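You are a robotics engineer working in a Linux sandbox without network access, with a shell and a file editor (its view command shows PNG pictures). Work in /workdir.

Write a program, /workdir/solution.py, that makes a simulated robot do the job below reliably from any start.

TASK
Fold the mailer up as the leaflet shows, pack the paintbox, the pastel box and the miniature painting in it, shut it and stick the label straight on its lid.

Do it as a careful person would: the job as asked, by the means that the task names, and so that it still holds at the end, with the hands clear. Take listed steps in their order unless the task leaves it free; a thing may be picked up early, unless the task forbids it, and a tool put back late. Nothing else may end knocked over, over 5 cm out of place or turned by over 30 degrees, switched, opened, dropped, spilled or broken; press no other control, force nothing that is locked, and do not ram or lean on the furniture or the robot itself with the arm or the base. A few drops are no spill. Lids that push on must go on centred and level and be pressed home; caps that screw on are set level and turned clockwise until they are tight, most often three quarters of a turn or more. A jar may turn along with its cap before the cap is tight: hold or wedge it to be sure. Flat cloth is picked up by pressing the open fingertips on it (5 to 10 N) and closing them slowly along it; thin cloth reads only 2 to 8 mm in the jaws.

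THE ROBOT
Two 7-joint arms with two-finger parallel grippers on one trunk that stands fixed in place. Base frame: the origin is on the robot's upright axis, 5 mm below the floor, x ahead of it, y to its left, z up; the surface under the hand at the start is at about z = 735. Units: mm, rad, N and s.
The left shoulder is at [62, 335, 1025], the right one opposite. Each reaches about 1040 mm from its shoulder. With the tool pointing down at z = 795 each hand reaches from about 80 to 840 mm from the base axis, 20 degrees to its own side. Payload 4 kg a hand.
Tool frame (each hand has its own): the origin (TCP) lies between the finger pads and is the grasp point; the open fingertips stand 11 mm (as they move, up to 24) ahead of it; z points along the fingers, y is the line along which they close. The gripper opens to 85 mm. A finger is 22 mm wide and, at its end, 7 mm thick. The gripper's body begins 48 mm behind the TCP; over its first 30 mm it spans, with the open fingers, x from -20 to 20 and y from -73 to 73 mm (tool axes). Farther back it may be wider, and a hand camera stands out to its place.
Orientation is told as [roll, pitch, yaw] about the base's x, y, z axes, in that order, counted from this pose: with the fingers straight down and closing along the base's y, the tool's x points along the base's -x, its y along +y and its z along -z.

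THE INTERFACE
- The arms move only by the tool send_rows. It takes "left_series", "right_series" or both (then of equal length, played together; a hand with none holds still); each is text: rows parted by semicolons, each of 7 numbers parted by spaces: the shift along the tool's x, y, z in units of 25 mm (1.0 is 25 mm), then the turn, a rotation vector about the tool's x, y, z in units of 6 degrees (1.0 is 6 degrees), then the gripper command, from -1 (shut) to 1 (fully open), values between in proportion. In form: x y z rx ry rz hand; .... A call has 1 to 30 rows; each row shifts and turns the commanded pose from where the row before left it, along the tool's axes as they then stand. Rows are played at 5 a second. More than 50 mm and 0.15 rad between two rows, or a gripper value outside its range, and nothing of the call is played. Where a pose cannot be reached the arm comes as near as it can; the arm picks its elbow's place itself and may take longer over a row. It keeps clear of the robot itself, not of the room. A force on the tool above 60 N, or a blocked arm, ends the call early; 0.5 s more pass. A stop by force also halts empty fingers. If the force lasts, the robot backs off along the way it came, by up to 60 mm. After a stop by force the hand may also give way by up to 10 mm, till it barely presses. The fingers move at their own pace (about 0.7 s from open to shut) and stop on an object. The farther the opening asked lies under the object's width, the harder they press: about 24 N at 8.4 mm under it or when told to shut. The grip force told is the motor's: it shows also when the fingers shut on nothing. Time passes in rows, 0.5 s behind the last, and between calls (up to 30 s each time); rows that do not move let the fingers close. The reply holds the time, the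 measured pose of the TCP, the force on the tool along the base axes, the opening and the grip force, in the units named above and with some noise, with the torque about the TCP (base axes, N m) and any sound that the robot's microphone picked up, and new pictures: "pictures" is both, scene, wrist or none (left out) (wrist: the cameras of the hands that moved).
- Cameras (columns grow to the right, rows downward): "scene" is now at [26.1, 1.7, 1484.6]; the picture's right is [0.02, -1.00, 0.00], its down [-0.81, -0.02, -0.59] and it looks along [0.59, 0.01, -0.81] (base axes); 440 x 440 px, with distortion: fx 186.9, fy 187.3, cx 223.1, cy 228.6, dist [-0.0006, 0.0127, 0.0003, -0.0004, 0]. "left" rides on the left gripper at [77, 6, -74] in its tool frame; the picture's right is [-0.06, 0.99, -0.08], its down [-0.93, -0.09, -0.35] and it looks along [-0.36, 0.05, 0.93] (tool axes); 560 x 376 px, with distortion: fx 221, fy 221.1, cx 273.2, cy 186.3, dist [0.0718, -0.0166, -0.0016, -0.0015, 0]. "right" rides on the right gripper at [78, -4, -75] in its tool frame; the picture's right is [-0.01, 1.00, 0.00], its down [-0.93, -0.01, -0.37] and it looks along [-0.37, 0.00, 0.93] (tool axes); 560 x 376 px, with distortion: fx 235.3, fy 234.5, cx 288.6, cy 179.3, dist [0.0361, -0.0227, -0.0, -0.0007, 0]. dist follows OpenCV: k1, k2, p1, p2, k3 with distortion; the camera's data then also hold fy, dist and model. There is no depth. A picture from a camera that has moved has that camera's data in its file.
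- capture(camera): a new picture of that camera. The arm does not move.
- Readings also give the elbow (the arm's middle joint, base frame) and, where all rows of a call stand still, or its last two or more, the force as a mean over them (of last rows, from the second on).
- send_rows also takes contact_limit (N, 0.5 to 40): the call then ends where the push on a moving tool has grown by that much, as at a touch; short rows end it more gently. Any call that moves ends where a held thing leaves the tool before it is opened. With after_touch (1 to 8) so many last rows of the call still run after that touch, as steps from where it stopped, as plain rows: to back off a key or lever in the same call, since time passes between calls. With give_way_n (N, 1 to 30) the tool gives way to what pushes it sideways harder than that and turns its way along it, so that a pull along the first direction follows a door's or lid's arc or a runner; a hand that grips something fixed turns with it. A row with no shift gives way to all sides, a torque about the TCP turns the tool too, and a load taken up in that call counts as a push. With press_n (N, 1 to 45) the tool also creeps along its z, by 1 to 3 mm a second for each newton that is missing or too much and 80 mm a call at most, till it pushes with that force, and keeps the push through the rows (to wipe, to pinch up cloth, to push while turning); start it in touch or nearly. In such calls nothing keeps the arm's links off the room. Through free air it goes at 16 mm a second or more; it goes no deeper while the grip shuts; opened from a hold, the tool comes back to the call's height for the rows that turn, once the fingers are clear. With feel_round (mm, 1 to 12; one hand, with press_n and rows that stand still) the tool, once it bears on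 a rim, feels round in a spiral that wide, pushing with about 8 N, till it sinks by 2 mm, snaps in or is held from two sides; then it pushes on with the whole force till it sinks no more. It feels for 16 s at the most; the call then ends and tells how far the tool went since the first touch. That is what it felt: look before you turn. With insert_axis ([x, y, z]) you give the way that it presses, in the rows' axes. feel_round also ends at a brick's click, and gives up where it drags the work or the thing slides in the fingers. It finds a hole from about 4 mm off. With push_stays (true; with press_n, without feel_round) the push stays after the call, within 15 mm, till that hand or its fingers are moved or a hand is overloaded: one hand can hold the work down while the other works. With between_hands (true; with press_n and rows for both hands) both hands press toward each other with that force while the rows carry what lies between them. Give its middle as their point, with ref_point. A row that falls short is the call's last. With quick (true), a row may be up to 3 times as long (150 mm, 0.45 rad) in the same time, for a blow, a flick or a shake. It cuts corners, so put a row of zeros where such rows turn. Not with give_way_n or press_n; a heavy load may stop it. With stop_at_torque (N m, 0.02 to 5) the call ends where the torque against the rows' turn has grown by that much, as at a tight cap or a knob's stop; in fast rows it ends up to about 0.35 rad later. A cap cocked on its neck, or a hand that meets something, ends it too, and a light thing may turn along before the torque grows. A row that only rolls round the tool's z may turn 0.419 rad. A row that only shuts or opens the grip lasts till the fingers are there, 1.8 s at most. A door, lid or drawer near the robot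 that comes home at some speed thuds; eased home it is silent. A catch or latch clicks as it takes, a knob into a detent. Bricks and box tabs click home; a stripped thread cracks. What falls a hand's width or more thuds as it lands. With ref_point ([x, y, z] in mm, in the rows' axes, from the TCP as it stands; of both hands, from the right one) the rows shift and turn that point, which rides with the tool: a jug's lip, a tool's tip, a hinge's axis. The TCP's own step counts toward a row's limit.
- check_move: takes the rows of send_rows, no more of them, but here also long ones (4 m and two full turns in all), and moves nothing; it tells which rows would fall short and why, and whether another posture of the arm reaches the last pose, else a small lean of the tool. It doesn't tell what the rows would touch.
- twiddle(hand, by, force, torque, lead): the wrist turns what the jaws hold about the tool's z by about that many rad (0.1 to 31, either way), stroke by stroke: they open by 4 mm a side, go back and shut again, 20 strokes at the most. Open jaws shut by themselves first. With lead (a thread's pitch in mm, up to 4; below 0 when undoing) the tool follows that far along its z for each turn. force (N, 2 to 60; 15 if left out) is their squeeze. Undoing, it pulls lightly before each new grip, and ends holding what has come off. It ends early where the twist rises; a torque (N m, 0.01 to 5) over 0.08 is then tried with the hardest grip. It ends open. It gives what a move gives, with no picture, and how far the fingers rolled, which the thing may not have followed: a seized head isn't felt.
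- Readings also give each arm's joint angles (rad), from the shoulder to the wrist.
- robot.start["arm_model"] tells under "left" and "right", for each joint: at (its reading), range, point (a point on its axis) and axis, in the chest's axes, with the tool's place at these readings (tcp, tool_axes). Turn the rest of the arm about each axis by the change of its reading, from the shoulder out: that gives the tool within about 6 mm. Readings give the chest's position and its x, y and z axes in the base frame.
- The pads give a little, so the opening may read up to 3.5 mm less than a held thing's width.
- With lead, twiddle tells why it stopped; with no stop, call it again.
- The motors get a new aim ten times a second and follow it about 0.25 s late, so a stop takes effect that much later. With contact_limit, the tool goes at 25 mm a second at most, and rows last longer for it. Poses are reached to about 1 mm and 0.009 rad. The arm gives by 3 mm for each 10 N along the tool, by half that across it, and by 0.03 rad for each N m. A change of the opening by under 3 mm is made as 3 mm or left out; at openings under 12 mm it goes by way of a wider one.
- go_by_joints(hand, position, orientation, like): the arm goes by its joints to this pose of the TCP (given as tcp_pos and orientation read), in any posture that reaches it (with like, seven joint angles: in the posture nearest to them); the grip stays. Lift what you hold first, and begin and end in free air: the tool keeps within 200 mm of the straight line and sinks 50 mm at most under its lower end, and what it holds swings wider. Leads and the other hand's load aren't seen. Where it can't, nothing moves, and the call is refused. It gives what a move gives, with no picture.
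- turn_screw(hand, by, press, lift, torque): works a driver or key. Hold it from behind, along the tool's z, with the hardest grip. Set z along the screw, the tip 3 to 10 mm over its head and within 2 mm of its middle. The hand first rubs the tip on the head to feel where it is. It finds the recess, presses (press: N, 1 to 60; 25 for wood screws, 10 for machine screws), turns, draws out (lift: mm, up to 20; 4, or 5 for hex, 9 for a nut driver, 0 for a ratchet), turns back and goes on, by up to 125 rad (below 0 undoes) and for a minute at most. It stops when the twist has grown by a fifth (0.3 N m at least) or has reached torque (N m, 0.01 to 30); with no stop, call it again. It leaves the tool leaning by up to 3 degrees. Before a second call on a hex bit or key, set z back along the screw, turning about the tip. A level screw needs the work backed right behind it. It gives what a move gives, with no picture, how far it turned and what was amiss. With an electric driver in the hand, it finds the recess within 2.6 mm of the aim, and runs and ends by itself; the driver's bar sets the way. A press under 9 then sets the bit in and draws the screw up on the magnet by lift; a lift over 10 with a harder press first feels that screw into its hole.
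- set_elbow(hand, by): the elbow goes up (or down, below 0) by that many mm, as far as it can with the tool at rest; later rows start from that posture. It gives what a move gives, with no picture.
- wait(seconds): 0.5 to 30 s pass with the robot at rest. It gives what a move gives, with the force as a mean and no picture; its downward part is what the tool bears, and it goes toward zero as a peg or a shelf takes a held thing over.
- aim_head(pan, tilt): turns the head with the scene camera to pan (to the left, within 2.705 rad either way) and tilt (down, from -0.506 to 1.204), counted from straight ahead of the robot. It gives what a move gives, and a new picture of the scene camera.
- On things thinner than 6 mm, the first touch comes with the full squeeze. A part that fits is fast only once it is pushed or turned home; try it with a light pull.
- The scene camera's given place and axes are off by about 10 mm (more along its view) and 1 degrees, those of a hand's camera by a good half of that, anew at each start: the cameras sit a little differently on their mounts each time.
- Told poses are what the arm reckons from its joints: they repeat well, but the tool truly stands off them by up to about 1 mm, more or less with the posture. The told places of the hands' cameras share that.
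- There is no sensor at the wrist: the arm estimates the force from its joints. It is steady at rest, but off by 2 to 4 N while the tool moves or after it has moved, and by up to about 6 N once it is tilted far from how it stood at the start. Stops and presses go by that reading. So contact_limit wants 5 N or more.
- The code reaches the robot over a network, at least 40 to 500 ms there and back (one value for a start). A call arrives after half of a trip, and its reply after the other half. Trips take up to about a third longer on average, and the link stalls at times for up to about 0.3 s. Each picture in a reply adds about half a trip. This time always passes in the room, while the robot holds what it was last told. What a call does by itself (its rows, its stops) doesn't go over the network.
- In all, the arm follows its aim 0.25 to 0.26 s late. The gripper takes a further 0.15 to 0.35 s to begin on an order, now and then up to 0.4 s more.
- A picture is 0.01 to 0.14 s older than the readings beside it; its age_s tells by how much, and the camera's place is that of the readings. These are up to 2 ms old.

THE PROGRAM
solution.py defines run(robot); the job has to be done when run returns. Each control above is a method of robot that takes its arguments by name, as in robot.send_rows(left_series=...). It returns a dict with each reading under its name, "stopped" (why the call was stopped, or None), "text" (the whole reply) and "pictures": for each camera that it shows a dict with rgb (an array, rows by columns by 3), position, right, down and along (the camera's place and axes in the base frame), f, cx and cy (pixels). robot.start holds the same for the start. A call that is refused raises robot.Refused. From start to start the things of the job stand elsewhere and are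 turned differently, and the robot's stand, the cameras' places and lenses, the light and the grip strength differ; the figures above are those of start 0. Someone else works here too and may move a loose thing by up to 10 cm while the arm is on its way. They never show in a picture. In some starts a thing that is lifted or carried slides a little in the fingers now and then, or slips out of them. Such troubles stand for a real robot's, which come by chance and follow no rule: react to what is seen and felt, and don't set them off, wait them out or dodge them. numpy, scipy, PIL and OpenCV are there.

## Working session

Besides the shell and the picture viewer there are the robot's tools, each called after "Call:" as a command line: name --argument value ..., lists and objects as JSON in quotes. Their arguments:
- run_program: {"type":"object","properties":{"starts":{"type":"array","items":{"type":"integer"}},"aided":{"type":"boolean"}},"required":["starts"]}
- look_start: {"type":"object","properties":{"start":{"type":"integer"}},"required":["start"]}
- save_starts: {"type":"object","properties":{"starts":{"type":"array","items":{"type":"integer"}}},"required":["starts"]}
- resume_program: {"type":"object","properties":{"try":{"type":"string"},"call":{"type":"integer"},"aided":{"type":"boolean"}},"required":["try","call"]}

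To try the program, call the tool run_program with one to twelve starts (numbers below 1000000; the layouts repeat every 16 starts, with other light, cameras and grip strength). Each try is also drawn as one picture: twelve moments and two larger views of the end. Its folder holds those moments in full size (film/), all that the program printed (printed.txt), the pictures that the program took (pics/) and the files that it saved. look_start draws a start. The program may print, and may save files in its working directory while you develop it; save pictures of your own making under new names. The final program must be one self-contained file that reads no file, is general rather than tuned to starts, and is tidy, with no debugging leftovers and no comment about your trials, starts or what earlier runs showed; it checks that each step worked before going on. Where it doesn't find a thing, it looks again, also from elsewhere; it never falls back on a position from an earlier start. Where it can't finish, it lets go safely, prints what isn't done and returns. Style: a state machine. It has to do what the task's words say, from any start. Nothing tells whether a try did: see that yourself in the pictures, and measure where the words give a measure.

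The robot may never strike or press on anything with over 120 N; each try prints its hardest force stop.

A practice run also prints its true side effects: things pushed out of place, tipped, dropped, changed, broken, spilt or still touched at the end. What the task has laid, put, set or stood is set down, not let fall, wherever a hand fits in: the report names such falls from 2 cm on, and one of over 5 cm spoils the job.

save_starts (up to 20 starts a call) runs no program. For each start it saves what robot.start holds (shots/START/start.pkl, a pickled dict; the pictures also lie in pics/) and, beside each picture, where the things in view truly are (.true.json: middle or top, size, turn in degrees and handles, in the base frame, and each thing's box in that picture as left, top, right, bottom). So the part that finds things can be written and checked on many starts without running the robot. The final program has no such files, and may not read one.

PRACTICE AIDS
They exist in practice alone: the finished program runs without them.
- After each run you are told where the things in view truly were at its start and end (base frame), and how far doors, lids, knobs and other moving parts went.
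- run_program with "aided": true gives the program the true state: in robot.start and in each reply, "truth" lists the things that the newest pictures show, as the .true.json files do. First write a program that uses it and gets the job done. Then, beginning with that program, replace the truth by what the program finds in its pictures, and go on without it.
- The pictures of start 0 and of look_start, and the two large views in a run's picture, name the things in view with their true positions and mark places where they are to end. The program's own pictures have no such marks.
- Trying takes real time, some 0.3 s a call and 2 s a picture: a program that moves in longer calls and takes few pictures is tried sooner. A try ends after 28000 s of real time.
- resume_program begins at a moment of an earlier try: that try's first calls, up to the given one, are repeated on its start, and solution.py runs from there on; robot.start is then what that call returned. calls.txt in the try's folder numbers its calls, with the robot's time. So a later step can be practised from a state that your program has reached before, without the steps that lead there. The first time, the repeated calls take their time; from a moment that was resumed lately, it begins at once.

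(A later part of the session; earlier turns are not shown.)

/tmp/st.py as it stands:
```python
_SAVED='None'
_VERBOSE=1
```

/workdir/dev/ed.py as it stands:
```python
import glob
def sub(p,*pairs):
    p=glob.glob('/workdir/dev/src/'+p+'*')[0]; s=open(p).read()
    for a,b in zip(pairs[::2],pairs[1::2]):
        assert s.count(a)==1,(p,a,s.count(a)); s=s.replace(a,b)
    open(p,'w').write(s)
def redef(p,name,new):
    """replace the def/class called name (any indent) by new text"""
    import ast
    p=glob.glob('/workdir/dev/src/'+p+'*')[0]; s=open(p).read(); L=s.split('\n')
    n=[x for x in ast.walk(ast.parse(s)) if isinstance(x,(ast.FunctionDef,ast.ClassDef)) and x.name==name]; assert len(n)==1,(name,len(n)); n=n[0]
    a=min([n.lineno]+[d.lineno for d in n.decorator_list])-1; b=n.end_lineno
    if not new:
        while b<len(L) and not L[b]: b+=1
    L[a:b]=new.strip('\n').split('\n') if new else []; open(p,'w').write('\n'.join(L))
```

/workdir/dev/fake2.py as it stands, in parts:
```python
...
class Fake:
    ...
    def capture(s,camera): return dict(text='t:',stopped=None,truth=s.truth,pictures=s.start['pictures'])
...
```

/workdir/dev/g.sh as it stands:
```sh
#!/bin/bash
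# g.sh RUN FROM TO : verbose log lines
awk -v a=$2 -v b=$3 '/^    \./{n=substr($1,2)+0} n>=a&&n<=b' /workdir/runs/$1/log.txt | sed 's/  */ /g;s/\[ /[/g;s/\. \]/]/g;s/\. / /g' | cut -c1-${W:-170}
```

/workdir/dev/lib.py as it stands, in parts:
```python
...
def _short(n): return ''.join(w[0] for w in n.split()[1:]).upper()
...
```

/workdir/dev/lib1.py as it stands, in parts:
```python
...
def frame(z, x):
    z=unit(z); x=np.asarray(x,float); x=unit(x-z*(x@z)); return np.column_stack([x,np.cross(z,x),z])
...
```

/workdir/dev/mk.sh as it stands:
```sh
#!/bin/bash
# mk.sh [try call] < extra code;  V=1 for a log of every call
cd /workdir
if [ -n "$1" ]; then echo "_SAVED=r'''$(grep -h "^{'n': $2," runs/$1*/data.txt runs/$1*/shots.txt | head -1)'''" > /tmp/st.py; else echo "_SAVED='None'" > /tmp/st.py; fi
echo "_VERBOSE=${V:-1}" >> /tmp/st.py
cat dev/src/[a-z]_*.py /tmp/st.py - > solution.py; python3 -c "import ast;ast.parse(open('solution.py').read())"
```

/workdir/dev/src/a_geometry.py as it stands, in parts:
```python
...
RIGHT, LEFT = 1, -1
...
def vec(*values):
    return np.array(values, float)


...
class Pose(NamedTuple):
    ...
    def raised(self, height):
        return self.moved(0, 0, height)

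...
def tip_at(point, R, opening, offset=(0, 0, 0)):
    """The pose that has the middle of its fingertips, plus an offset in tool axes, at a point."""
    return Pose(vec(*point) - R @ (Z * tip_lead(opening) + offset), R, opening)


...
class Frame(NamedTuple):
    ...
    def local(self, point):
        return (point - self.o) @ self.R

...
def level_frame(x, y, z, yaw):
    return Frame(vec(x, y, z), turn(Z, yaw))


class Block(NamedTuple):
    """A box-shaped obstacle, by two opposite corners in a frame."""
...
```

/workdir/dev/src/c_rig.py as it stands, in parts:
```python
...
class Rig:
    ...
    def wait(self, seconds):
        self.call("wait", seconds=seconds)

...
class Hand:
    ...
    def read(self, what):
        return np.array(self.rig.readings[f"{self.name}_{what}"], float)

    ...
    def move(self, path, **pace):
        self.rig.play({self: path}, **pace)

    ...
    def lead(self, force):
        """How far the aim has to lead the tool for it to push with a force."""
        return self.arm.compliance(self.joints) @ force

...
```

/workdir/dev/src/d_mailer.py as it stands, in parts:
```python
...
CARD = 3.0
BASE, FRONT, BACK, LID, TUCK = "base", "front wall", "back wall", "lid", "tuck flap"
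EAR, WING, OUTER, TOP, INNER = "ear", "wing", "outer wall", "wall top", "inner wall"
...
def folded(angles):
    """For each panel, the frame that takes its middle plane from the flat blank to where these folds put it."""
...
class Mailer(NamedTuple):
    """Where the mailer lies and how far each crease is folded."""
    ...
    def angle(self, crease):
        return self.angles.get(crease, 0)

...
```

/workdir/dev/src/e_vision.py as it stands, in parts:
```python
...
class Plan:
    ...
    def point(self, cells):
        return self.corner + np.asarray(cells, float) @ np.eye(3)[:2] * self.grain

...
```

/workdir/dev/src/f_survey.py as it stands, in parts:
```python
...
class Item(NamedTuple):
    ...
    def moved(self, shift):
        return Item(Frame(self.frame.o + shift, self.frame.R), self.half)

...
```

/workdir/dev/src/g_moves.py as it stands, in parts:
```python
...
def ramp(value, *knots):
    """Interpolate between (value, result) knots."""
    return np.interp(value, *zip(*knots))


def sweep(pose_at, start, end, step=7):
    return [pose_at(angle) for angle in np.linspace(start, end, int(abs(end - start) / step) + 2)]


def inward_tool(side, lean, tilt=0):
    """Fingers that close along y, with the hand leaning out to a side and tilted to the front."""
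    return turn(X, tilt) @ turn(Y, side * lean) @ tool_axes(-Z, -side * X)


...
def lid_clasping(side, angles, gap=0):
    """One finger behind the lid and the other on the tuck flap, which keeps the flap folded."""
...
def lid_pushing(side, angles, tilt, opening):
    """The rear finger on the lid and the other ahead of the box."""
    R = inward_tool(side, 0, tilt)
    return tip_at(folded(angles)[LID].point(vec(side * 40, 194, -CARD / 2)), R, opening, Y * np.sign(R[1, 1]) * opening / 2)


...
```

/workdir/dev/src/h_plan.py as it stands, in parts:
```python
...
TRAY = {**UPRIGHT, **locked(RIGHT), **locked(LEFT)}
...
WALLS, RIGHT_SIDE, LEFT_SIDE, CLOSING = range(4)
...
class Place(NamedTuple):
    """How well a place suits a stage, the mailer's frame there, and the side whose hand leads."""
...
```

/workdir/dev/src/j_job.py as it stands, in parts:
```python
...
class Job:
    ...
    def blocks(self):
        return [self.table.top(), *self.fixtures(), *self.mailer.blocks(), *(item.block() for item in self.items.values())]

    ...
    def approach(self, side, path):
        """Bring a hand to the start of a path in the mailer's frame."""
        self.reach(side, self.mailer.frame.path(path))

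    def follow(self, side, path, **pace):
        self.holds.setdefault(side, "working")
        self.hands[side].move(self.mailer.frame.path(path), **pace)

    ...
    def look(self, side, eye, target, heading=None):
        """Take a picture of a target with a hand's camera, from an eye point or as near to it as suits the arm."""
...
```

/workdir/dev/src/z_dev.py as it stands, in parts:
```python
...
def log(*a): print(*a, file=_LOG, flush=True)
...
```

```bash
cd /workdir && cat dev/src/c_rig.py; cat dev/src/a_geometry.py | sed -n 1,188p
```

```text
# ---------------------------------------------------------------- the robot

TOOL_DOWN = np.diag([-1.0, 1.0, -1.0])
NAMES = {RIGHT: "right", LEFT: "left"}
BODY_PARTS = [((-130, -480, -1000), (160, 480, -285)), ((-110, -50, -285), (-10, 50, 420)), ((-120, -110, 400), (70, 110, 560))]


class Rig:
    """The robot: plays paths given in the base frame, and keeps the newest readings."""

    def __init__(self, robot):
        self.robot = robot
        self.readings = dict(robot.start)
        self.clicks = 0
        self.chest = Frame(vec(*robot.start["chest position"]), np.array(robot.start["chest axes"]).T)
        self.hands = {side: Hand(self, side) for side in SIDES}

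    def call(self, control, **arguments):
        try:
            reply = getattr(self.robot, control)(**arguments)
        except self.robot.Refused as refusal:
            raise Trouble(f"{control} was refused: {refusal}") from None
        self.readings.update(reply)
        self.clicks += reply["text"].count("click")
        return reply

    def wait(self, seconds):
        self.call("wait", seconds=seconds)

    def picture(self, camera):
        return self.call("capture", camera=camera)["pictures"][camera]

    def play(self, paths, stride=45, swing=0.14, settle=0, **limits):
        """Move hands together along equally long paths, by at most a stride and a swing for each row."""
        rows = {hand: [] for hand in paths}
        for stage in zip(*(pairwise([hand.aim, *path]) for hand, path in paths.items())):
            steps = max(steps_between(a, b, stride, swing) for a, b in stage)
            for hand, (a, b) in zip(paths, stage):
                rows[hand] += between(a, b, steps)
        rows = {hand: poses + poses[-1:] * settle for hand, poses in rows.items()}
        while any(rows.values()):
            series = {f"{hand.name}_series": ";".join(self.row(a, b) for a, b in pairwise([hand.aim, *poses[:30]]))
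                      for hand, poses in rows.items()}
            reply = self.call("send_rows", **series, **limits)
            if reply["stopped"] or "out of reach" in reply["text"]:
                return self.resume(reply, rows, stride, swing)
            for hand, poses in rows.items():
                hand.aim, rows[hand] = poses[:30][-1], poses[30:]

    def resume(self, reply, rows, stride, swing):
        """Go on after a stop that only tells of card leaving the fingers; any other stop is a trouble."""
        reason = reply["stopped"] or "a pose is out of reach"
        if "held thing left" not in reason or any(len(hand.load) for hand in rows):
            for hand in self.hands.values() if reply["stopped"] else rows:
                hand.synchronise()
            raise Trouble(reason)
        played = int(reason.split("row ")[1].split()[0].strip(":")) - 1
        left = len(next(iter(rows.values()))) - played
        rest = {hand: rows[hand][played:] if hand in rows else [hand.aim] * left for hand in self.hands.values()}
        for hand in rest:
            hand.synchronise()
        self.play(rest, stride * 1.05, swing * 1.03)

    @staticmethod
    def row(a, b):
        values = (*(b.p - a.p) @ a.R / 25, *np.degrees(rotation_vector(a.R.T @ b.R)) / 6, np.clip(b.g / 42.5 - 1, -1, 1))
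        return " ".join(f"{value:.6f}" for value in values)


class Hand:
    """One arm with its gripper. Its aim is the commanded pose, from which it lags under a load."""

    def __init__(self, rig, side):
        self.rig, self.side, self.name = rig, side, NAMES[side]
        self.arm = Arm(rig.readings["arm_model"][self.name], rig.chest, side)
        self.body = [Block(rig.chest, low, high) for low, high in BODY_PARTS]
        self.body += [Block(rig.chest, (10, y - 52, -285), (114, y + 52, top)) for y, top in ((-side * 335, -90), (side * 335, 120))]
        self.aim = self.pose
        self.load = NO_LOAD

    def read(self, what):
        return np.array(self.rig.readings[f"{self.name}_{what}"], float)

    @property
    def pose(self):
        R = Rotation.from_euler("xyz", self.read("orientation")).as_matrix() @ TOOL_DOWN
        return Pose(self.read("tcp_pos"), R, float(np.clip(self.read("opening"), 0, 85)))

    @property
    def joints(self):
        return self.read("joint angles")

    def tool_balls(self):
        return np.vstack([hand_balls(self.pose.g), self.load])

    def balls(self):
        centres, radii = self.arm.balls(self.joints[None], self.tool_balls())
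        return centres[0], radii

    def around(self, blocks):
        return Surroundings(self.body + blocks, *self.rig.hands[-self.side].balls())

    def synchronise(self):
        self.aim = self.pose.opened(self.aim.g)

    def move(self, path, **pace):
        self.rig.play({self: path}, **pace)

    def grip(self, opening):
        """Drive the fingers to an opening, and tell the one that they reach."""
        self.move([self.aim.opened(opening)], settle=4)
        return self.pose.g

    def clasp(self, widest, narrowest):
        """Close the fingers step by step until they press lightly, and tell whether they do."""
        for opening in np.arange(widest, narrowest, -3.2):
            self.grip(opening)
            if self.read("gripper_force") > 6:
                return True
        return False

    @property
    def is_empty(self):
        return self.read("gripper_force") < 1.5 or self.pose.g < 0.15

    def lead(self, force):
        """How far the aim has to lead the tool for it to push with a force."""
        return self.arm.compliance(self.joints) @ force

    def pressing(self, path, force):
        """The aims with which the tool follows a close-set path while it pushes with a force."""
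        q, aims = self.joints[None], []
        for pose in path:
            q = self.arm.solve(q, pose, 3)[0]
            aims.append(pose.moved(self.arm.compliance(q[0]) @ force))
        return aims

    def push(self):
        """The force with which the tool pushes, from how far it lags."""
        return np.linalg.solve(self.arm.compliance(self.joints), self.aim.p - self.pose.p)

    def press(self, force):
        """Push down with a force on what the tool rests against."""
        self.move([self.aim._replace(p=self.pose.p + self.lead(-force * Z))], stride=3, settle=2)

    def relax(self):
        self.move([self.pose.opened(self.aim.g)], stride=8)

    def feel(self, direction, reach):
        """Step in a direction until the tool is held up, and return the pose of the first touch."""
        self.synchronise()
        start = self.aim
        for distance in np.arange(2.5, reach + 2.5, 2.5):
            self.move([start.moved(direction * distance)], settle=1)
            travel = (self.pose.p - start.p) @ direction
            if distance - travel > 1.5:
                return start.moved(direction * travel)
        raise Missing("the finger met nothing where it should have")

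    def bear(self, pose, limit, rounds=7):
        """Push on toward a pose against a springy load, with no more than a limit of force."""
        self.move([pose], stride=5)
        for _ in range(rounds):
            lead = self.aim.p - pose.p + 0.7 * (pose.p - self.pose.p)
            force = length(np.linalg.solve(self.arm.compliance(self.joints), lead))
            self.move([pose.moved(lead * limit / max(force, limit))], stride=4, settle=3)

    def best_ease(self, path, blocks):
        return self.arm.options(filled_in(path, 60, 0.25), self.joints, Surroundings(self.body + blocks))[1].max(initial=-9)

    def merit(self, path, blocks):
        """How well a path suits the arm and keeps clear of some blocks."""
        return min(self.best_ease(path, blocks), 0.3 + clearance(*swept_balls(path), blocks + self.body).min() / 50)

    def easiest(self, paths, blocks):
        """The path with the most merit, with a liking for the earlier ones."""
        best = (-np.inf, 0)
        for k, path in enumerate(paths):
            if best[0] < 1 - 0.1 * k:
                best = max(best, (self.merit(path, blocks) - 0.1 * k, k))
        return paths[best[1]]

    def reach(self, path, blocks, other_stays=True):
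        """Go through free air to the first pose of a path, in a posture that suits all of it."""
        around, rows = self.around(blocks), filled_in(path)
        later = around if other_stays else Surroundings(around.blocks)
        straight = filled_in([self.aim.opened(self.pose.g), path[0]])
        gaps = around.gaps(*swept_balls(straight, self.load))
        is_free = (gaps >= np.minimum(np.minimum(gaps[0], gaps[-1]) - 3, Router.MARGIN)).all()
        direct = self.arm.ease(self.joints[None], straight + rows, later)[0] if is_free else -np.inf
        if direct < (0.15 if len(self.load) else 0.7):
            postures, ease = self.arm.options(rows, self.joints, later)
            ease = np.minimum(ease, self.arm.ease(postures, [], around)) if len(postures) else ease
            merit = ease - 0.1 - 0.08 * abs(postures - self.joints).max(1)
            for k in np.argsort(-merit)[:4]:
                if ease[k] > -0.1 and merit[k] > direct and self.travel(postures[k], around):
                    break
            else:
                if direct < -0.1:
                    raise Trouble(f"the {self.name} arm has no free way to where it is needed")
        self.move(path[:1], stride=30 if len(self.load) else 45, settle=1)
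        self.synchronise()

    def stand_aside(self, blocks):
        """Take the whole arm out of the head camera's view and the other arm's way."""
        pose = Pose(vec(170, -self.side * 670, 1060), tool_axes(-Z, turn(Z, self.side * 40) @ X), self.aim.g)
        if length(self.pose.p - pose.p) > 20:
            postures = self.arm.postures(pose, vec(self.side * 1.2, 0, 0, 1.7, 0, 1.4, self.side * 2))
            if not self.travel(postures[abs(postures[:, [2, 4]]).sum(1).argmin()], self.around(blocks)):
                self.reach([pose], blocks)

    def travel(self, goal, around):
        router = Router(self.arm, self.tool_balls(), around, self.joints, goal)
        way = router.search()
        if way is None:
            return False
        for q in [q for a, b in pairwise([self.joints, *way]) for q in router.legs(a, b)]:
            (tcp,), (R,), _, _ = self.arm.forward(q[None])
            orientation = Rotation.from_matrix(R @ TOOL_DOWN).as_euler("xyz")
            try:
                reply = self.rig.call("go_by_joints", hand=self.name, position=tcp.tolist(), orientation=orientation.tolist(),
                                      like=q.tolist())
            except Trouble:
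                if abs(q - self.joints).max() < 0.5:
                    raise
                return self.travel((q + self.joints) / 2, around) and self.travel(goal, around)
            for hand in self.rig.hands.values() if reply["stopped"] else [self]:
                hand.synchronise()
            if reply["stopped"]:
                raise Trouble(reply["stopped"])
        return True


"""Fold a mailer from its flat blank, pack three things in it, shut it and label it.

Lengths are in mm, forces in N, joint angles in rad and all other angles in degrees.
The mailer's frame lies on the table under the middle of its base, with y toward the lid.
A side is +1 (right) or -1 (left), for the hands and for the mailer alike.
"""
from contextlib import suppress
from enum import Enum
from functools import partial
from itertools import pairwise, product, takewhile
from typing import Callable, NamedTuple

import cv2
import numpy as np
from scipy import ndimage
from scipy.optimize import least_squares
from scipy.spatial import KDTree
from scipy.spatial.transform import Rotation

RIGHT, LEFT = 1, -1
SIDES = (RIGHT, LEFT)


class Trouble(Exception):
    """A step did not work out."""


class Missing(Trouble):
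    """A thing is not to be found."""


# ---------------------------------------------------------------- geometry

X, Y, Z = np.eye(3)


def vec(*values):
    return np.array(values, float)


def sind(angle):
    return np.sin(np.radians(angle))


def cosd(angle):
    return np.cos(np.radians(angle))


def wrapped(angle, period=360):
    return (angle + period / 2) % period - period / 2


def length(v):
    return np.linalg.norm(v, axis=-1)


def unit(v):
    return v / np.linalg.norm(v, axis=-1, keepdims=True)


def turn(axis, angle):
    x, y, z = unit(axis)
    cross = np.array([[0, -z, y], [z, 0, -x], [-y, x, 0]])
    return np.eye(3) + sind(angle) * cross + (1 - cosd(angle)) * cross @ cross


def rotation_vector(R):
    axis = np.stack([R[..., 2, 1] - R[..., 1, 2], R[..., 0, 2] - R[..., 2, 0], R[..., 1, 0] - R[..., 0, 1]], -1) / 2
    sine = length(axis) + 1e-12
    return axis * (np.arctan2(sine, (np.trace(R, axis1=-2, axis2=-1) - 1) / 2) / sine)[..., None]


def tool_axes(along, across):
    """Axes of a tool whose fingers point along one direction, with its camera toward the other."""
    z = unit(along)
    x = unit(across - z * (across @ z))
    return np.column_stack([x, np.cross(z, x), z])


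def tip_lead(opening):
    """How far the fingertips stand ahead of the TCP."""
    return np.sqrt(57.5 ** 2 - (opening / 2 - 5.7) ** 2) - 33.2


class Pose(NamedTuple):
    """A hand's TCP, tool axes and opening."""
    p: np.ndarray
    R: np.ndarray
    g: float

    @property
    def tip(self):
        return self.p + self.R[:, 2] * tip_lead(self.g)

    @property
    def lowest(self):
        return self.tip[2] - 11 * abs(self.R[2, 0]) - (self.g / 2 + 5.5) * abs(self.R[2, 1])

    def moved(self, *shift):
        return self._replace(p=self.p + np.ravel(shift))

    def raised(self, height):
        return self.moved(0, 0, height)

    def resting(self, height):
        return self.raised(height - self.lowest)

    def backed(self, distance):
        return self.moved(-distance * self.R[:, 2])

    def opened(self, opening):
        return self._replace(g=opening)

    def swung(self, centre, R):
        return Pose(centre + R @ (self.p - centre), R @ self.R, self.g)


def tip_at(point, R, opening, offset=(0, 0, 0)):
    """The pose that has the middle of its fingertips, plus an offset in tool axes, at a point."""
    return Pose(vec(*point) - R @ (Z * tip_lead(opening) + offset), R, opening)


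def steps_between(a, b, stride, swing):
    angle = Rotation.from_matrix(a.R.T @ b.R).magnitude()
    return int(max(1, np.ceil(length(b.p - a.p) / stride), np.ceil(angle / swing)))


def between(a, b, steps):
    shares = np.arange(1, steps + 1) / steps
    turns = Rotation.from_rotvec(np.outer(shares, Rotation.from_matrix(a.R.T @ b.R).as_rotvec())).as_matrix()
    return [Pose(a.p + (b.p - a.p) * u, a.R @ S, a.g + (b.g - a.g) * u) for u, S in zip(shares, turns)]


def filled_in(path, stride=45, swing=0.14):
    return path[:1] + [pose for a, b in pairwise(path) for pose in between(a, b, steps_between(a, b, stride, swing))]


class Frame(NamedTuple):
    o: np.ndarray
    R: np.ndarray

    @property
    def yaw(self):
        return np.degrees(np.arctan2(self.R[1, 0], self.R[0, 0]))

    def point(self, local):
        return self.o + np.asarray(local) @ self.R.T

    def local(self, point):
        return (point - self.o) @ self.R

    def times(self, inner):
        return Frame(self.point(inner.o), self.R @ inner.R)

    def inverse(self):
        return Frame(-self.o @ self.R, self.R.T)

    def pose(self, local):
        return Pose(self.point(local.p), self.R @ local.R, local.g)

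    def path(self, poses):
        return [self.pose(pose) for pose in poses]


def level_frame(x, y, z, yaw):
    return Frame(vec(x, y, z), turn(Z, yaw))


class Block(NamedTuple):
    """A box-shaped obstacle, by two opposite corners in a frame."""
    frame: Frame
    low: tuple
    high: tuple

    def corners(self):
        return self.frame.point(list(product(*zip(self.low, self.high))))


def clearance(centres, radii, blocks):
    """The gap from each ball to the nearest block."""
    gaps = np.full(centres.shape[:-1], np.inf)
    for frame, low, high in blocks:
        local = frame.local(centres)
        beyond = np.maximum(local - high, low - local)
        gaps = np.minimum(gaps, length(np.maximum(beyond, 0)) + np.minimum(beyond.max(-1), 0))
    return gaps - radii
```

```bash
cd /workdir && cat runs/044*/log.txt | cut -c1-200 | tail -14; cat dev/src/d_mailer.py | sed -n 1,110p; grep -n "class Place" -A8 dev/src/h_plan.py; tail -1 runs/045*/data.txt | cut -c1-600
```

```text
pre #309 t617 l tip[-38.7  56.8 224.1] err[ 1.4 -1.1 -1.8] F[-0.2  2.8 -3.4] g68.8
     BW=89.2 LLW=92.2 LWT=91.9 RBE=89.5 RIW=86.7 RLW=92.8 ROW=89.6 RWT=92.7 TF=51.5 | [ 0 -1  2] -87 0
t110 #311 t622 l tip[-38.6  44.9 160.4] err[ 1.4 -1.2  1. ] F[-0.7 -1.2  2.9] g63.5
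     BW=89.7 LIW=87.5 LLW=92.2 LOW=89.6 LWT=91.9 L=3.4 RLW=92.8 ROW=89.6 RWT=92.7 TF=105.0 | [ 0 -1  2] -87 0
die #313 t624 l tip[-38.7  37.4 161.7] err[ 1.2 -1.5 -0.1] F[0.4 0.6 1.8] g47.9
     BW=89.7 LIW=87.5 LLW=92.2 LOW=89.6 LWT=91.9 L=3.5 RLW=92.8 ROW=89.6 RWT=92.7 TF=107.0 | [ 0 -1  2] -87 0
lid25 #315 t627 l tip[-39.3   2.2 146. ] err[ 0.6 -0.7  1. ] F[0.4 0.2 2.2] g46.7
     BW=91.1 FW=89.4 LFE=89.5 LIW=87.5 LLW=92.2 LOW=89.6 LWT=91.9 L=17.7 RLW=92.8 RWT=92.7 TF=107.7 | [ 0 -2  2] -86 0
lid50 #317 t630 l tip[-38.4 -24.5 115.1] err[ 1.7 -1.5  0.3] F[ 0.2 -1.1  2.4] g48.3
     BW=91.1 FW=89.4 LFE=89.5 LIW=87.5 LLW=92.2 LOW=89.6 LWT=91.9 L=44.5 RLW=92.8 RWT=92.7 TF=113.9 | [ 0 -4  2] -86 0
   # 318 ["left hand out of reach, approached as far as the arm can: row 6 (row 6: the arm would meet the robot's body; short by 4.0 mm and 0.035 rad)"]
# ---------------------------------------------------------------- the mailer's shape

CARD = 3.0
BASE, FRONT, BACK, LID, TUCK = "base", "front wall", "back wall", "lid", "tuck flap"
EAR, WING, OUTER, TOP, INNER = "ear", "wing", "outer wall", "wall top", "inner wall"


class Panel(NamedTuple):
    """A stiff part of the flat blank: what it hangs on, a point of that crease, the way it runs out, its outline."""
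    parent: object
    crease: tuple
    outward: tuple
    outline: np.ndarray


def cut_panels():
    def mirrored(half):
        return np.array(half + [(-x, y) for x, y in half[::-1]], float)

    def flipped(outline, side, end=1):
        return (np.array(outline, float) * (side, end))[::side * end]

    panels = {BASE: Panel(None, (0, 0), (0, 1), mirrored([(98, -57.5), (98, 57.5)])),
              FRONT: Panel(BASE, (0, -57.5), (0, -1), mirrored([(95, -127.1), (95, -57.5)])),
              BACK: Panel(BASE, (0, 57.5), (0, 1), mirrored([(95, 57.5), (95, 127.7)])),
              LID: Panel(BACK, (0, 127.7), (0, 1), mirrored([(87, 127.7), (87, 239)])),
              TUCK: Panel(LID, (0, 239), (0, 1), mirrored([(82.4, 239), (82.4, 282), (80.7, 289.5), (76.3, 296.3),
                                                           (69.4, 301.2), (60.6, 303)]))}
    for side in SIDES:
        for wall, end in ((FRONT, -1), (BACK, 1)):
            ear = flipped([(95, 60.5), (144, 60.5), (148.5, 65), (148.5, 109.7), (123, 123.7), (95, 125.2)], side, end)
            panels[EAR, side, wall] = Panel(wall, (side * 95, 0), (side, 0), ear)
        wing = flipped([(87, 130), (97, 131.5), (106, 135), (117, 141.7), (130.7, 154.5), (139.1, 164.5), (148, 177.8),
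                        (148, 211.6), (87, 233.2)], side)
        panels[WING, side] = Panel(LID, (side * 87, 0), (side, 0), wing)
        parent = BASE
        for part, (x0, y0, x1, y1) in ((OUTER, (98, 59, 168, 59)), (TOP, (168, 55, 175, 55)), (INNER, (175, 55, 243, 52))):
            strip = flipped([(x0, -y0), (x1, -y1), (x1, y1), (x0, y0)], side)
            panels[part, side] = Panel(parent, (side * x0, 0), (side, 0), strip)
            parent = part, side
    return panels


PANELS = cut_panels()


def folded(angles):
    """For each panel, the frame that takes its middle plane from the flat blank to where these folds put it."""
    frames = {}
    for name, panel in PANELS.items():
        R, crease = turn(vec(panel.outward[1], -panel.outward[0], 0), angles.get(name, 0)), vec(*panel.crease, 0)
        parent = frames.get(panel.parent, Frame(Z * CARD / 2, np.eye(3)))
        frames[name] = parent.times(Frame(crease - R @ crease, R))
    return frames


def hangs_on(name, crease):
    return name is not None and (name == crease or hangs_on(PANELS[name].parent, crease))


def outline_sides(outline):
    """Start, end and outward normal of each side of an anticlockwise outline."""
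    ends = np.roll(outline, -1, 0)
    return list(zip(outline, ends, unit(ends - outline)[:, ::-1] * (1, -1)))


def outline_marks(outline, spacing=5):
    """Points along an outline, each with its outward normal."""
    return [(a + (b - a) * u, normal) for a, b, normal in outline_sides(outline)
            for u in np.linspace(0, 1, 2 * int(length(b - a) / spacing) + 1)[1::2]]


class Rim:
    """Marks along the outlines of all panels, for comparing the mailer's shape with pictures."""

    def __init__(self):
        self.bounds = np.zeros((len(PANELS), 3, max(len(panel.outline) for panel in PANELS.values())))
        self.bounds[:, 2] = -1000
        marks = []
        for index, panel in enumerate(PANELS.values()):
            for k, (start, _, normal) in enumerate(outline_sides(panel.outline)):
                self.bounds[index, :, k] = *normal, -normal @ start
            marks += [(index, *point, 0, *normal, 0) for point, normal in outline_marks(panel.outline)]
        for side, way, y in product(SIDES, (1, -1), (-37, -33, -28, -24, 24, 28, 33, 37)):
            marks.append((0, side * 91.8 - way * 2.1, y, 0, way, 0, 0))
        marks = np.array(marks)
        on_tab = (abs(marks[:, 1]) > 242.5) & (abs(abs(marks[:, 2]) - 30) < 14)
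        on_notch = (abs(marks[:, 1]) < 13) & (marks[:, 2] < -127)
        marks = marks[~on_tab & ~on_notch]
        self.panels, self.points, self.normals = marks[:, 0].astype(int), marks[:, 1:4], marks[:, 4:]
        beside = np.broadcast_to(self.points + 0.3 * self.normals, (len(PANELS), *self.points.shape))
        self.is_cut = (self.outside(beside) > 0).all(0)

    def outside(self, points):
        """How far points, given for each panel in its own frame, lie outside its outline."""
        return (points[..., :2] @ self.bounds[:, :2] + self.bounds[:, 2:]).max(-1)


RIM = Rim()


def card_points(angles):
    """Points spread over the rims and middles of all panels."""
    return np.vstack([frame.point(np.array([point for point, _ in outline_marks(panel.outline, 30)]
                                           + [*panel.outline, panel.outline.mean(0)]) @ np.eye(3)[:2])
                      for frame, panel in zip(folded(angles).values(), PANELS.values())])


class Mailer(NamedTuple):
    """Where the mailer lies and how far each crease is folded."""
72:class Place(NamedTuple):
73-    """How well a place suits a stage, the mailer's frame there, and the side whose hand leads."""
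74-    merit: float
75-    frame: Frame
76-    side: int
77-
78-
79-def low_balls(work, height):
80-    """The parts of the hands that pass below a height during some work."""
{"n": 330, "o": [492.0, -17.0, 726.0832672782461], "W": [[0.0697564737441253, 0.9975640502598242, 0.0], [-0.9975640502598242, 0.0697564737441253, 0.0], [0.0, 0.0, 0.9999999999999999]], "cmd": {"left": [[436.0889357734603, 20.76144473074727, 860.8835218930159], [[0.06975647374412575, -0.9937680178757647, 0.08694343573875693], [-0.9975640502598224, -0.06949102930147312, 0.006079677280626886], [1.9807267416185547e-16, -0.0871557427476584, -0.9961946980917451]], 80.0], "right": [[468.72824358294577, -257.62185932036044, 853.1420762060803], [[-0.04483859701814802, 0.9975640502598243, -0.05343655908
```

```bash
cd /workdir && cat > dev/x_shut.py <<'E'
def _setup(job, dy=0, dz=0):
    f = level_frame(492, -17, 726.08 + dz, -86.5)
    job.mailer = Mailer(f, {**TRAY, BACK: 89.5, LID: 0, TUCK: 52, (WING, 1): 92, (WING, -1): 92})
    job.fixtures = lambda: []
    job.blocks = lambda: [Block(level_frame(0, 0, 0, 0), (150, -900, 0), (1200, 900, 726)), Block(level_frame(0, 0, 0, 0), (680, -900, 0), (1200, 900, 1000)), *job.mailer.blocks()]
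    job.places = {CLOSING: Place(1, f, LEFT)}
    job.look(RIGHT, f.point((250, -30, 170)), f.point((0, -20, 80)), heading=-110)
    T = spy.truth['mailer']
    f = level_frame(*T['centre'][:2], 726.08 + dz, T['yaw']); job.mailer = job.mailer._replace(frame=Frame(f.point((0, dy, 0)), f.R))
    return job.hands[LEFT]
def _see(tag):
    spy.capture(camera='right'); T = spy.truth; m = spy.job.mailer
    log('  >', tag, ' '.join('%s=%.1f' % (_short(n), v['now']) for n, v in T.items() if 'now' in v and _short(n) in ('BW', 'FW', 'L', 'TF', 'LLW', 'RLW')), m.frame.local(vec(*T['mailer']['centre'])) if 'mailer' in T else '', T.get('mailer', {}).get('tilt'))
E
(cat dev/x_shut.py; cat <<'E'
def _main(self, saved):
    hand = _setup(self); side = LEFT
    def clasping(lid, tuck, gap=0): return lid_clasping(side, {**TRAY, BACK: 91, LID: lid, TUCK: tuck}, gap)
    def pushing(lid, tilt=5, opening=80): return lid_pushing(side, {**TRAY, BACK: 91, LID: lid}, tilt, opening)
    lid = -2
    tucking = sweep(lambda tuck: clasping(lid, tuck, ramp(tuck, (52, 30), (100, 15))), self.mailer.angle(TUCK), 110)
    lowering = sweep(lambda angle: clasping(angle, ramp(angle, (0, 110), (40, 119))), lid, 63, 4)
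    pressing = [pushing(63, 25, 62), pushing(63, 15), *sweep(pushing, 65, 89, 5)]
    way = [*tucking, *lowering, *pressing]
    self.approach(side, [way[0].moved(side * 30, 0, 60), *way])
    self.follow(side, [way[0].raised(25)], settle=1)
    self.follow(side, tucking, stride=6, settle=1)
    self.follow(side, lowering[:1], stride=3, settle=2); _see('die')
    self.follow(side, lowering[:-3], settle=1); _see('52')
    self.follow(side, lowering[-3:], settle=1); _see('63')
    for k in range(len(pressing)):
        self.follow(side, pressing[k:k+1], stride=5, settle=1); _see('p%d' % k)
E
) | dev/mk.sh
```

```text
(no output)
```

Call:
resume_program --try "045_start15" --call 306 --aided true

```text
start 15: the program ran to its end; ended at 681 s after 37 calls; force stops 0; side effects: art box lid is still touched; picture: runs/068_start15/film.png
truly, at the start (base frame, mm): mailer middle [397.0, -26.0, 728.0], turned -89.0 degrees; paintbox middle [585.0, 221.0, 734.0], turned -107.0 degrees; mailer inside top [401.0, -26.0, 729.0], turned -89.0 degrees; pastel box middle [474.0, 366.0, 734.0], turned -70.0 degrees; miniature painting middle [643.0, 422.0, 735.0], turned 37.0 degrees; label middle [447.0, -392.0, 801.0], turned -101.0 degrees; mailer left inner wall middle [394.0, 183.0, 728.0], turned to 0.0 degrees (shut 90.0, open 0.0); leaflet middle [837.0, 313.0, 859.0], turned -89.0 degrees; mailer left lid wing middle [579.0, 90.0, 728.0], turned to 0.0 degrees (shut 90.0, open 0.0); mailer left back ear middle [486.0, 96.0, 728.0], turned to 0.0 degrees (shut 90.0, open 0.0); mailer left wall top middle [394.0, 146.0, 728.0], turned to 0.0 degrees (shut 90.0, open 0.0); mailer back wall middle [490.0, -25.0, 728.0], turned to -0.0 degrees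 (shut 90.0, open 0.0); mailer right back ear middle [490.0, -145.0, 728.0], turned to 0.0 degrees (shut 90.0, open 0.0); mailer right outer wall middle [399.0, -160.0, 728.0], turned to -0.0 degrees (shut 90.0, open 0.0); mailer left outer wall middle [395.0, 107.0, 728.0], turned to -0.0 degrees (shut 90.0, open 0.0); mailer lid middle [581.0, -23.0, 728.0], turned to -0.0 degrees (shut 90.0, open 0.0)
truly, at the end (base frame, mm): mailer middle [485.0, -17.0, 728.0], turned -86.0 degrees; paintbox middle [476.0, -16.0, 770.0], turned -87.0 degrees; mailer inside top [489.0, -17.0, 729.0], turned -86.0 degrees; pastel box middle [485.0, -18.0, 754.0], turned -176.0 degrees; miniature painting middle [483.0, -18.0, 738.0], turned 4.0 degrees; label middle [447.0, -392.0, 801.0], turned -101.0 degrees; mailer tuck flap middle [430.0, -21.0, 771.0], turned to 93.2 degrees (shut 90.0, open 0.0); mailer lid middle [485.0, -17.0, 800.0], turned to 86.3 degrees (shut 90.0, open 0.0); mailer front wall middle [427.0, -21.0, 762.0], turned to 89.3 degrees (shut 90.0, open 0.0); mailer left wall top middle [478.0, 78.0, 798.0], turned to 91.8 degrees (shut 90.0, open 0.0); mailer left lid wing middle [478.0, 68.0, 774.0], turned to 92.4 degrees (shut 90.0, open 0.0); mailer left inner wall middle [478.0, 74.0, 763.0], turned to 87.6 degrees (shut 90.0, open 0.0); mailer left outer wall middle [478.0, 81.0, 763.0], turned to 89.6 degrees (shut 90.0, open 0.0); mailer left back ear middle [509.0, 80.0, 761.0], turned to 89.5 degrees (shut 90.0, open 0.0); mailer back wall middle [541.0, -13.0, 763.0], turned to 91.1 degrees (shut 90.0, open 0.0); mailer right lid wing middle [490.0, -103.0, 774.0], turned to 92.3 degrees (shut 90.0, open 0.0)
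truly, parts that move: mailer left inner wall turns from 90 (shut) to 0 (open) degrees: 0 at the start, 0 to 110 on the way, 87.6 at the end; mailer left lid wing turns from 90 (shut) to 0 (open) degrees: 0 at the start, 0 to 155.6 on the way, 92.4 at the end; mailer left back ear turns from 90 (shut) to 0 (open) degrees: 0 at the start, -22 to 156.3 on the way, 89.5 at the end; mailer left wall top turns from 90 (shut) to 0 (open) degrees: 0 at the start, -0.2 to 98.7 on the way, 91.8 at the end; mailer back wall turns from 90 (shut) to 0 (open) degrees: -0 at the start, -0 to 145.8 on the way, 91.1 at the end; mailer right back ear turns from 90 (shut) to 0 (open) degrees: 0 at the start, -22 to 149.6 on the way, 89.5 at the end; mailer right outer wall turns from 90 (shut) to 0 (open) degrees: -0 at the start, -0 to 91.3 on the way, 89.6 at the end; mailer left outer wall turns from 90 (shut) to 0 (open) degrees: -0 at the start, -0 to 90.4 on the way, 89.6 at the end
```

```bash
cd /workdir; dev/g.sh 068_start15 310 400 | sed 's/follow:[0-9]*//'; ls runs/068_start15/pics | head -40 | tr '\n' ' '
```

```text
352_scene.json 352_scene.png 358_right.json 358_right.png 370_right.json 370_right.png 372_right.json 372_right.png 374_right.json 374_right.png 376_right.json 376_right.png 378_right.json 378_right.png 380_right.json 380_right.png 382_right.json 382_right.png 384_right.json 384_right.png 386_right.json 386_right.png 389_right.json 389_right.png 391_right.json 391_right.png 
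```

```bash
cd /workdir && sed 's/  */ /g;s/follow:[0-9]*//' runs/068_start15/log.txt | cut -c1-120 | tail -32; python3 - <<'E'
import cv2,numpy as np
ims=[cv2.resize(cv2.imread(f'/workdir/runs/068_start15/pics/{n}_right.png')[40:260,170:410],None,fx=1.6,fy=1.6,interpolation=cv2.INTER_CUBIC) for n in (370,372,374,376,378,380)]
cv2.imwrite('/tmp/m.png',np.vstack([np.hstack(ims[:3]),np.hstack(ims[3:])]))
E
```

```text
 .7 t631 g stand_aside:1741 r[459.7 -74.5 205.7] F[0 2 0] g29.6 s0.73
 .8 t638 g stand_aside:1741 r[ 635.7 -354.5 310.3] F[-1 1 -1] g29.6 s0.70
 .9 t640 g reach:1717 l[-129.6 -167.1 357.4] F[ 1 0 -3] g30.0 s0.15
 .10 t645 g reach:1717 l[-271.8 320.2 464.8] F[ 4 -2 -2] g30.0 s0.90
 .11 t650 g reach:1717 l[-178.4 237.4 459.3] F[ 1 -2 0] g30.0 s0.73
 .12 t653 g reach:1717 l[-70.4 53.3 253.4] F[-1 2 -3] g30.0 s0.05
 .13 t654 s reach:1717 l[-70.4 55.9 259.6] F[-1 1 -3] g68.8 s0.05
 .14 t656 s  l[-40. 56.3 224.3] F[-1 1 -1] g68.8 s0.08
 .15 t659 s  l[-40.1 43.9 160.3] F[-2 0 1] g63.5 s0.31
 .16 t661 s  l[-40. 37.1 161.6] F[-1 1 0] g48.3 s0.33
 > die TF=105.3 L=2.9 LLW=92.5 RLW=92.3 BW=89.7 [0. 0. 1.9] 0
 .18 t665 s  l[-40.7 -15.8 103.6] F[0 0 0] g52.8 s0.73
 > 52 TF=118.6 L=48.0 LLW=92.5 FW=89.4 BW=91.1 RLW=92.3 [-0.1 -2. 1.9] 0
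 .20 t667 s  l[-40.5 -21.1 88.2] F[-1 -2 2] g52.8 s0.55
 > 63 TF=116.9 L=60.7 LLW=92.5 FW=89.4 BW=91.1 RLW=92.3 [0. 0. 1.9] 0
 .22 t669 s  l[-40.2 -31.3 90.4] F[-1 -1 1] g63.1 s0.57
 > p0 TF=106.3 L=59.0 LLW=92.5 FW=89.1 BW=91.1 RLW=92.3 [-0.2 -4. 1.9] 0
 .24 t671 s  l[-39.6 -41.7 94.3] F[-1 0 3] g81.7 s0.68
 > p1 TF=106.0 L=56.8 LLW=92.5 FW=88.8 BW=91.1 RLW=92.3 [-0.3 -5. 1.9] 0
 .26 t672 s  l[-39.8 -43.5 99.5] F[-1 1 1] g81.7 s0.83
 > p2 TF=105.9 L=58.1 LLW=92.4 FW=88.7 BW=91.1 RLW=92.3 [-0.3 -6. 1.9] 0
 .28 t674 s  l[-39.5 -45.4 94.8] F[-1 -1 3] g81.7 s0.82
 > p3 TF=105.5 L=62.8 LLW=92.4 FW=88.7 BW=91.1 RLW=92.3 [-0.3 -6. 1.9] 0
 .30 t676 s  l[-39.4 -48.3 88.9] F[ 0 -1 2] g81.3 s0.81
 > p4 TF=103.8 L=69.0 LLW=92.4 FW=88.8 BW=91.1 RLW=92.3 [-0.3 -6. 1.9] 0
 .32 t678 s  l[-39.5 -49.3 83.1] F[ 0 -1 1] g81.3 s0.80
 > p5 TF=101.5 L=74.6 LLW=92.4 FW=88.9 BW=91.1 RLW=92.3 [-0.3 -6. 1.9] 0
 .34 t679 s  l[-39.3 -50.3 77.5] F[ 1 -1 2] g81.3 s0.79
 > p6 TF=98.1 L=80.2 FW=89.1 LLW=92.4 BW=91.1 RLW=92.3 [-0.3 -6. 1.9] 0
 .36 t681 s  l[-39.3 -51.1 71.9] F[-1 -3 3] g81.3 s0.79
 > p7 TF=93.3 L=86.2 FW=89.3 LLW=92.4 BW=91.1 RLW=92.3 [-0.3 -6. 1.9] 0
end #37 t681 real 53925..53986 cpu 1
```

View /tmp/m.png

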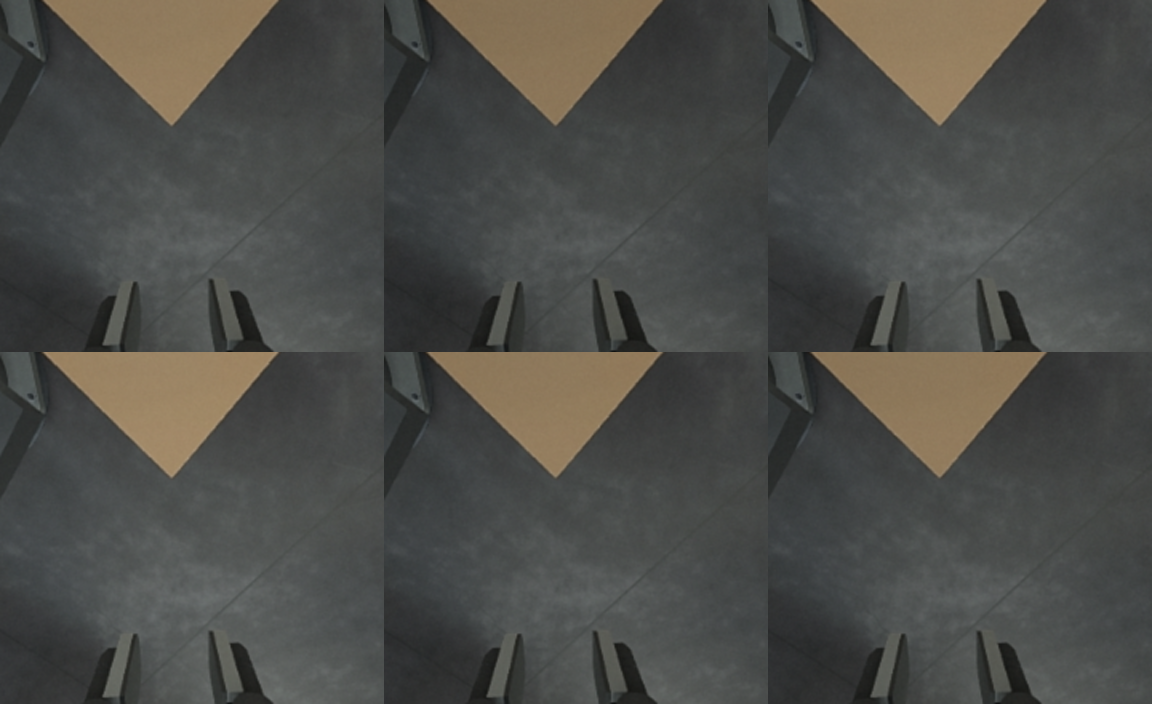

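```bash
cd /workdir
cat > /tmp/e.py <<'E'
exec(open('/workdir/dev/ed.py').read())
redef('g','lid_pushing','''def lid_pushing(side, angles):
    """The rear finger on the lid, and the other passing just above the front wall."""
    R, opening = inward_tool(side, 0, ramp(angles[LID], (66, 19), (89, -6))), ramp(angles[LID], (66, 52), (76, 59))
    return tip_at(folded(angles)[LID].point(vec(side * 40, 191, -CARD / 2)), R, opening, Y * np.sign(R[1, 1]) * opening / 2)
''')
sub('j','''        def pushing(lid, tilt=5, opening=80):
            return lid_pushing(side, {**TRAY, BACK: 91, LID: lid}, tilt, opening)
''','''        def pushing(lid):
            return lid_pushing(side, {**TRAY, BACK: 91, LID: lid})
''','''(40, 119))), lid, 63, 4)
        pressing = [pushing(63, 25, 62), pushing(63, 15), *sweep(pushing, 65, 89, 5)] if lid < 62 else sweep(pushing, lid - 5, 89, 5)
''','''(40, 116))), lid, 60, 4)
        pressing = sweep(pushing, 66, 89, 5)
''')
E
python3 /tmp/e.py
cat >> dev/x_shut.py <<'E'
def _try(self, dy=0, dz=0):
    hand = _setup(self, dy, dz); side = LEFT
    def clasping(lid, tuck, gap=0): return lid_clasping(side, {**TRAY, BACK: 91, LID: lid, TUCK: tuck}, gap)
    def pushing(lid): return lid_pushing(side, {**TRAY, BACK: 91, LID: lid})
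    lid = -2
    tucking = sweep(lambda tuck: clasping(lid, tuck, ramp(tuck, (52, 30), (100, 15))), self.mailer.angle(TUCK), 110)
    lowering = sweep(lambda angle: clasping(angle, ramp(angle, (0, 110), (40, 116))), lid, 60, 4)
    pressing = sweep(pushing, 66, 89, 5)
    way = [*tucking, *lowering, *pressing]
    self.approach(side, [way[0].moved(side * 30, 0, 60), *way])
    self.follow(side, [way[0].raised(25)], settle=1)
    self.follow(side, tucking, stride=6, settle=1)
    self.follow(side, lowering[:1], stride=3, settle=2); _see('die')
    self.follow(side, lowering[:-1], settle=1); _see('56')
    self.follow(side, lowering[-1:], settle=1); _see('60')
    for k in range(len(pressing)):
        self.follow(side, pressing[k:k+1], stride=5, settle=1); _see('p%d' % k)
    hand.move([hand.aim.moved(hand.lead(-15 * Z))], stride=2, settle=2); _see('press')
    self.rig.wait(10)
    hand.move([hand.aim.raised(40)], stride=5); _see('up')
E
(cat dev/x_shut.py; echo 'def _main(self, saved): _try(self)') | dev/mk.sh
```

```text
(no output)
```

Call:
resume_program --try "045_start15" --call 306 --aided true

```text
start 15: the program ran to its end; ended at 694 s after 39 calls; force stops 0; side effects: none; picture: runs/069_start15/film.png
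truly, at the start (base frame, mm): mailer middle [397.0, -26.0, 728.0], turned -89.0 degrees; paintbox middle [585.0, 221.0, 734.0], turned -107.0 degrees; mailer inside top [401.0, -26.0, 729.0], turned -89.0 degrees; pastel box middle [474.0, 366.0, 734.0], turned -70.0 degrees; miniature painting middle [643.0, 422.0, 735.0], turned 37.0 degrees; label middle [447.0, -392.0, 801.0], turned -101.0 degrees; mailer left inner wall middle [394.0, 183.0, 728.0], turned to 0.0 degrees (shut 90.0, open 0.0); leaflet middle [837.0, 313.0, 859.0], turned -89.0 degrees; mailer left lid wing middle [579.0, 90.0, 728.0], turned to 0.0 degrees (shut 90.0, open 0.0); mailer left back ear middle [486.0, 96.0, 728.0], turned to 0.0 degrees (shut 90.0, open 0.0); mailer left wall top middle [394.0, 146.0, 728.0], turned to 0.0 degrees (shut 90.0, open 0.0); mailer back wall middle [490.0, -25.0, 728.0], turned to -0.0 degrees (shut 90.0, open 0.0); mailer right back ear middle [490.0, -145.0, 728.0], turned to 0.0 degrees (shut 90.0, open 0.0); mailer right outer wall middle [399.0, -160.0, 728.0], turned to -0.0 degrees (shut 90.0, open 0.0); mailer left outer wall middle [395.0, 107.0, 728.0], turned to -0.0 degrees (shut 90.0, open 0.0); mailer lid middle [581.0, -23.0, 728.0], turned to -0.0 degrees (shut 90.0, open 0.0)
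truly, at the end (base frame, mm): mailer middle [489.0, -17.0, 728.0], turned -86.0 degrees; paintbox middle [480.0, -17.0, 770.0], turned -87.0 degrees; pastel box middle [489.0, -18.0, 754.0], turned -177.0 degrees; miniature painting middle [487.0, -19.0, 738.0], turned 3.0 degrees; label middle [447.0, -392.0, 801.0], turned -101.0 degrees; mailer lid middle [490.0, -17.0, 795.0], turned to 91.3 degrees (shut 90.0, open 0.0); mailer left wall top middle [483.0, 78.0, 798.0], turned to 91.8 degrees (shut 90.0, open 0.0); mailer left lid wing middle [485.0, 68.0, 769.0], turned to 92.5 degrees (shut 90.0, open 0.0); mailer front wall middle [432.0, -21.0, 762.0], turned to 89.3 degrees (shut 90.0, open 0.0); mailer tuck flap middle [435.0, -21.0, 761.0], turned to 88.4 degrees (shut 90.0, open 0.0); mailer left front ear middle [451.0, 75.0, 762.0], turned to 89.5 degrees (shut 90.0, open 0.0); mailer left inner wall middle [484.0, 74.0, 763.0], turned to 87.6 degrees (shut 90.0, open 0.0); mailer left outer wall middle [483.0, 81.0, 763.0], turned to 89.6 degrees (shut 90.0, open 0.0); mailer back wall middle [546.0, -14.0, 763.0], turned to 91.1 degrees (shut 90.0, open 0.0); mailer right wall top middle [496.0, -112.0, 798.0], turned to 92.7 degrees (shut 90.0, open 0.0); mailer right lid wing middle [496.0, -103.0, 769.0], turned to 92.3 degrees (shut 90.0, open 0.0)
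truly, parts that move: mailer left inner wall turns from 90 (shut) to 0 (open) degrees: 0 at the start, 0 to 87.6 on the way, 87.6 at the end; mailer left lid wing turns from 90 (shut) to 0 (open) degrees: 0 at the start, 0 to 92.5 on the way, 92.5 at the end; mailer left back ear turns from 90 (shut) to 0 (open) degrees: 0 at the start, 0 to 0 on the way, 0 at the end; mailer left wall top turns from 90 (shut) to 0 (open) degrees: 0 at the start, 0 to 91.8 on the way, 91.8 at the end; mailer back wall turns from 90 (shut) to 0 (open) degrees: -0 at the start, -0 to 91.1 on the way, 91.1 at the end; mailer right back ear turns from 90 (shut) to 0 (open) degrees: 0 at the start, 0 to 89.5 on the way, 89.5 at the end; mailer right outer wall turns from 90 (shut) to 0 (open) degrees: -0 at the start, -0 to 89.6 on the way, 89.6 at the end; mailer left outer wall turns from 90 (shut) to 0 (open) degrees: -0 at the start, -0 to 89.6 on the way, 89.6 at the end
```

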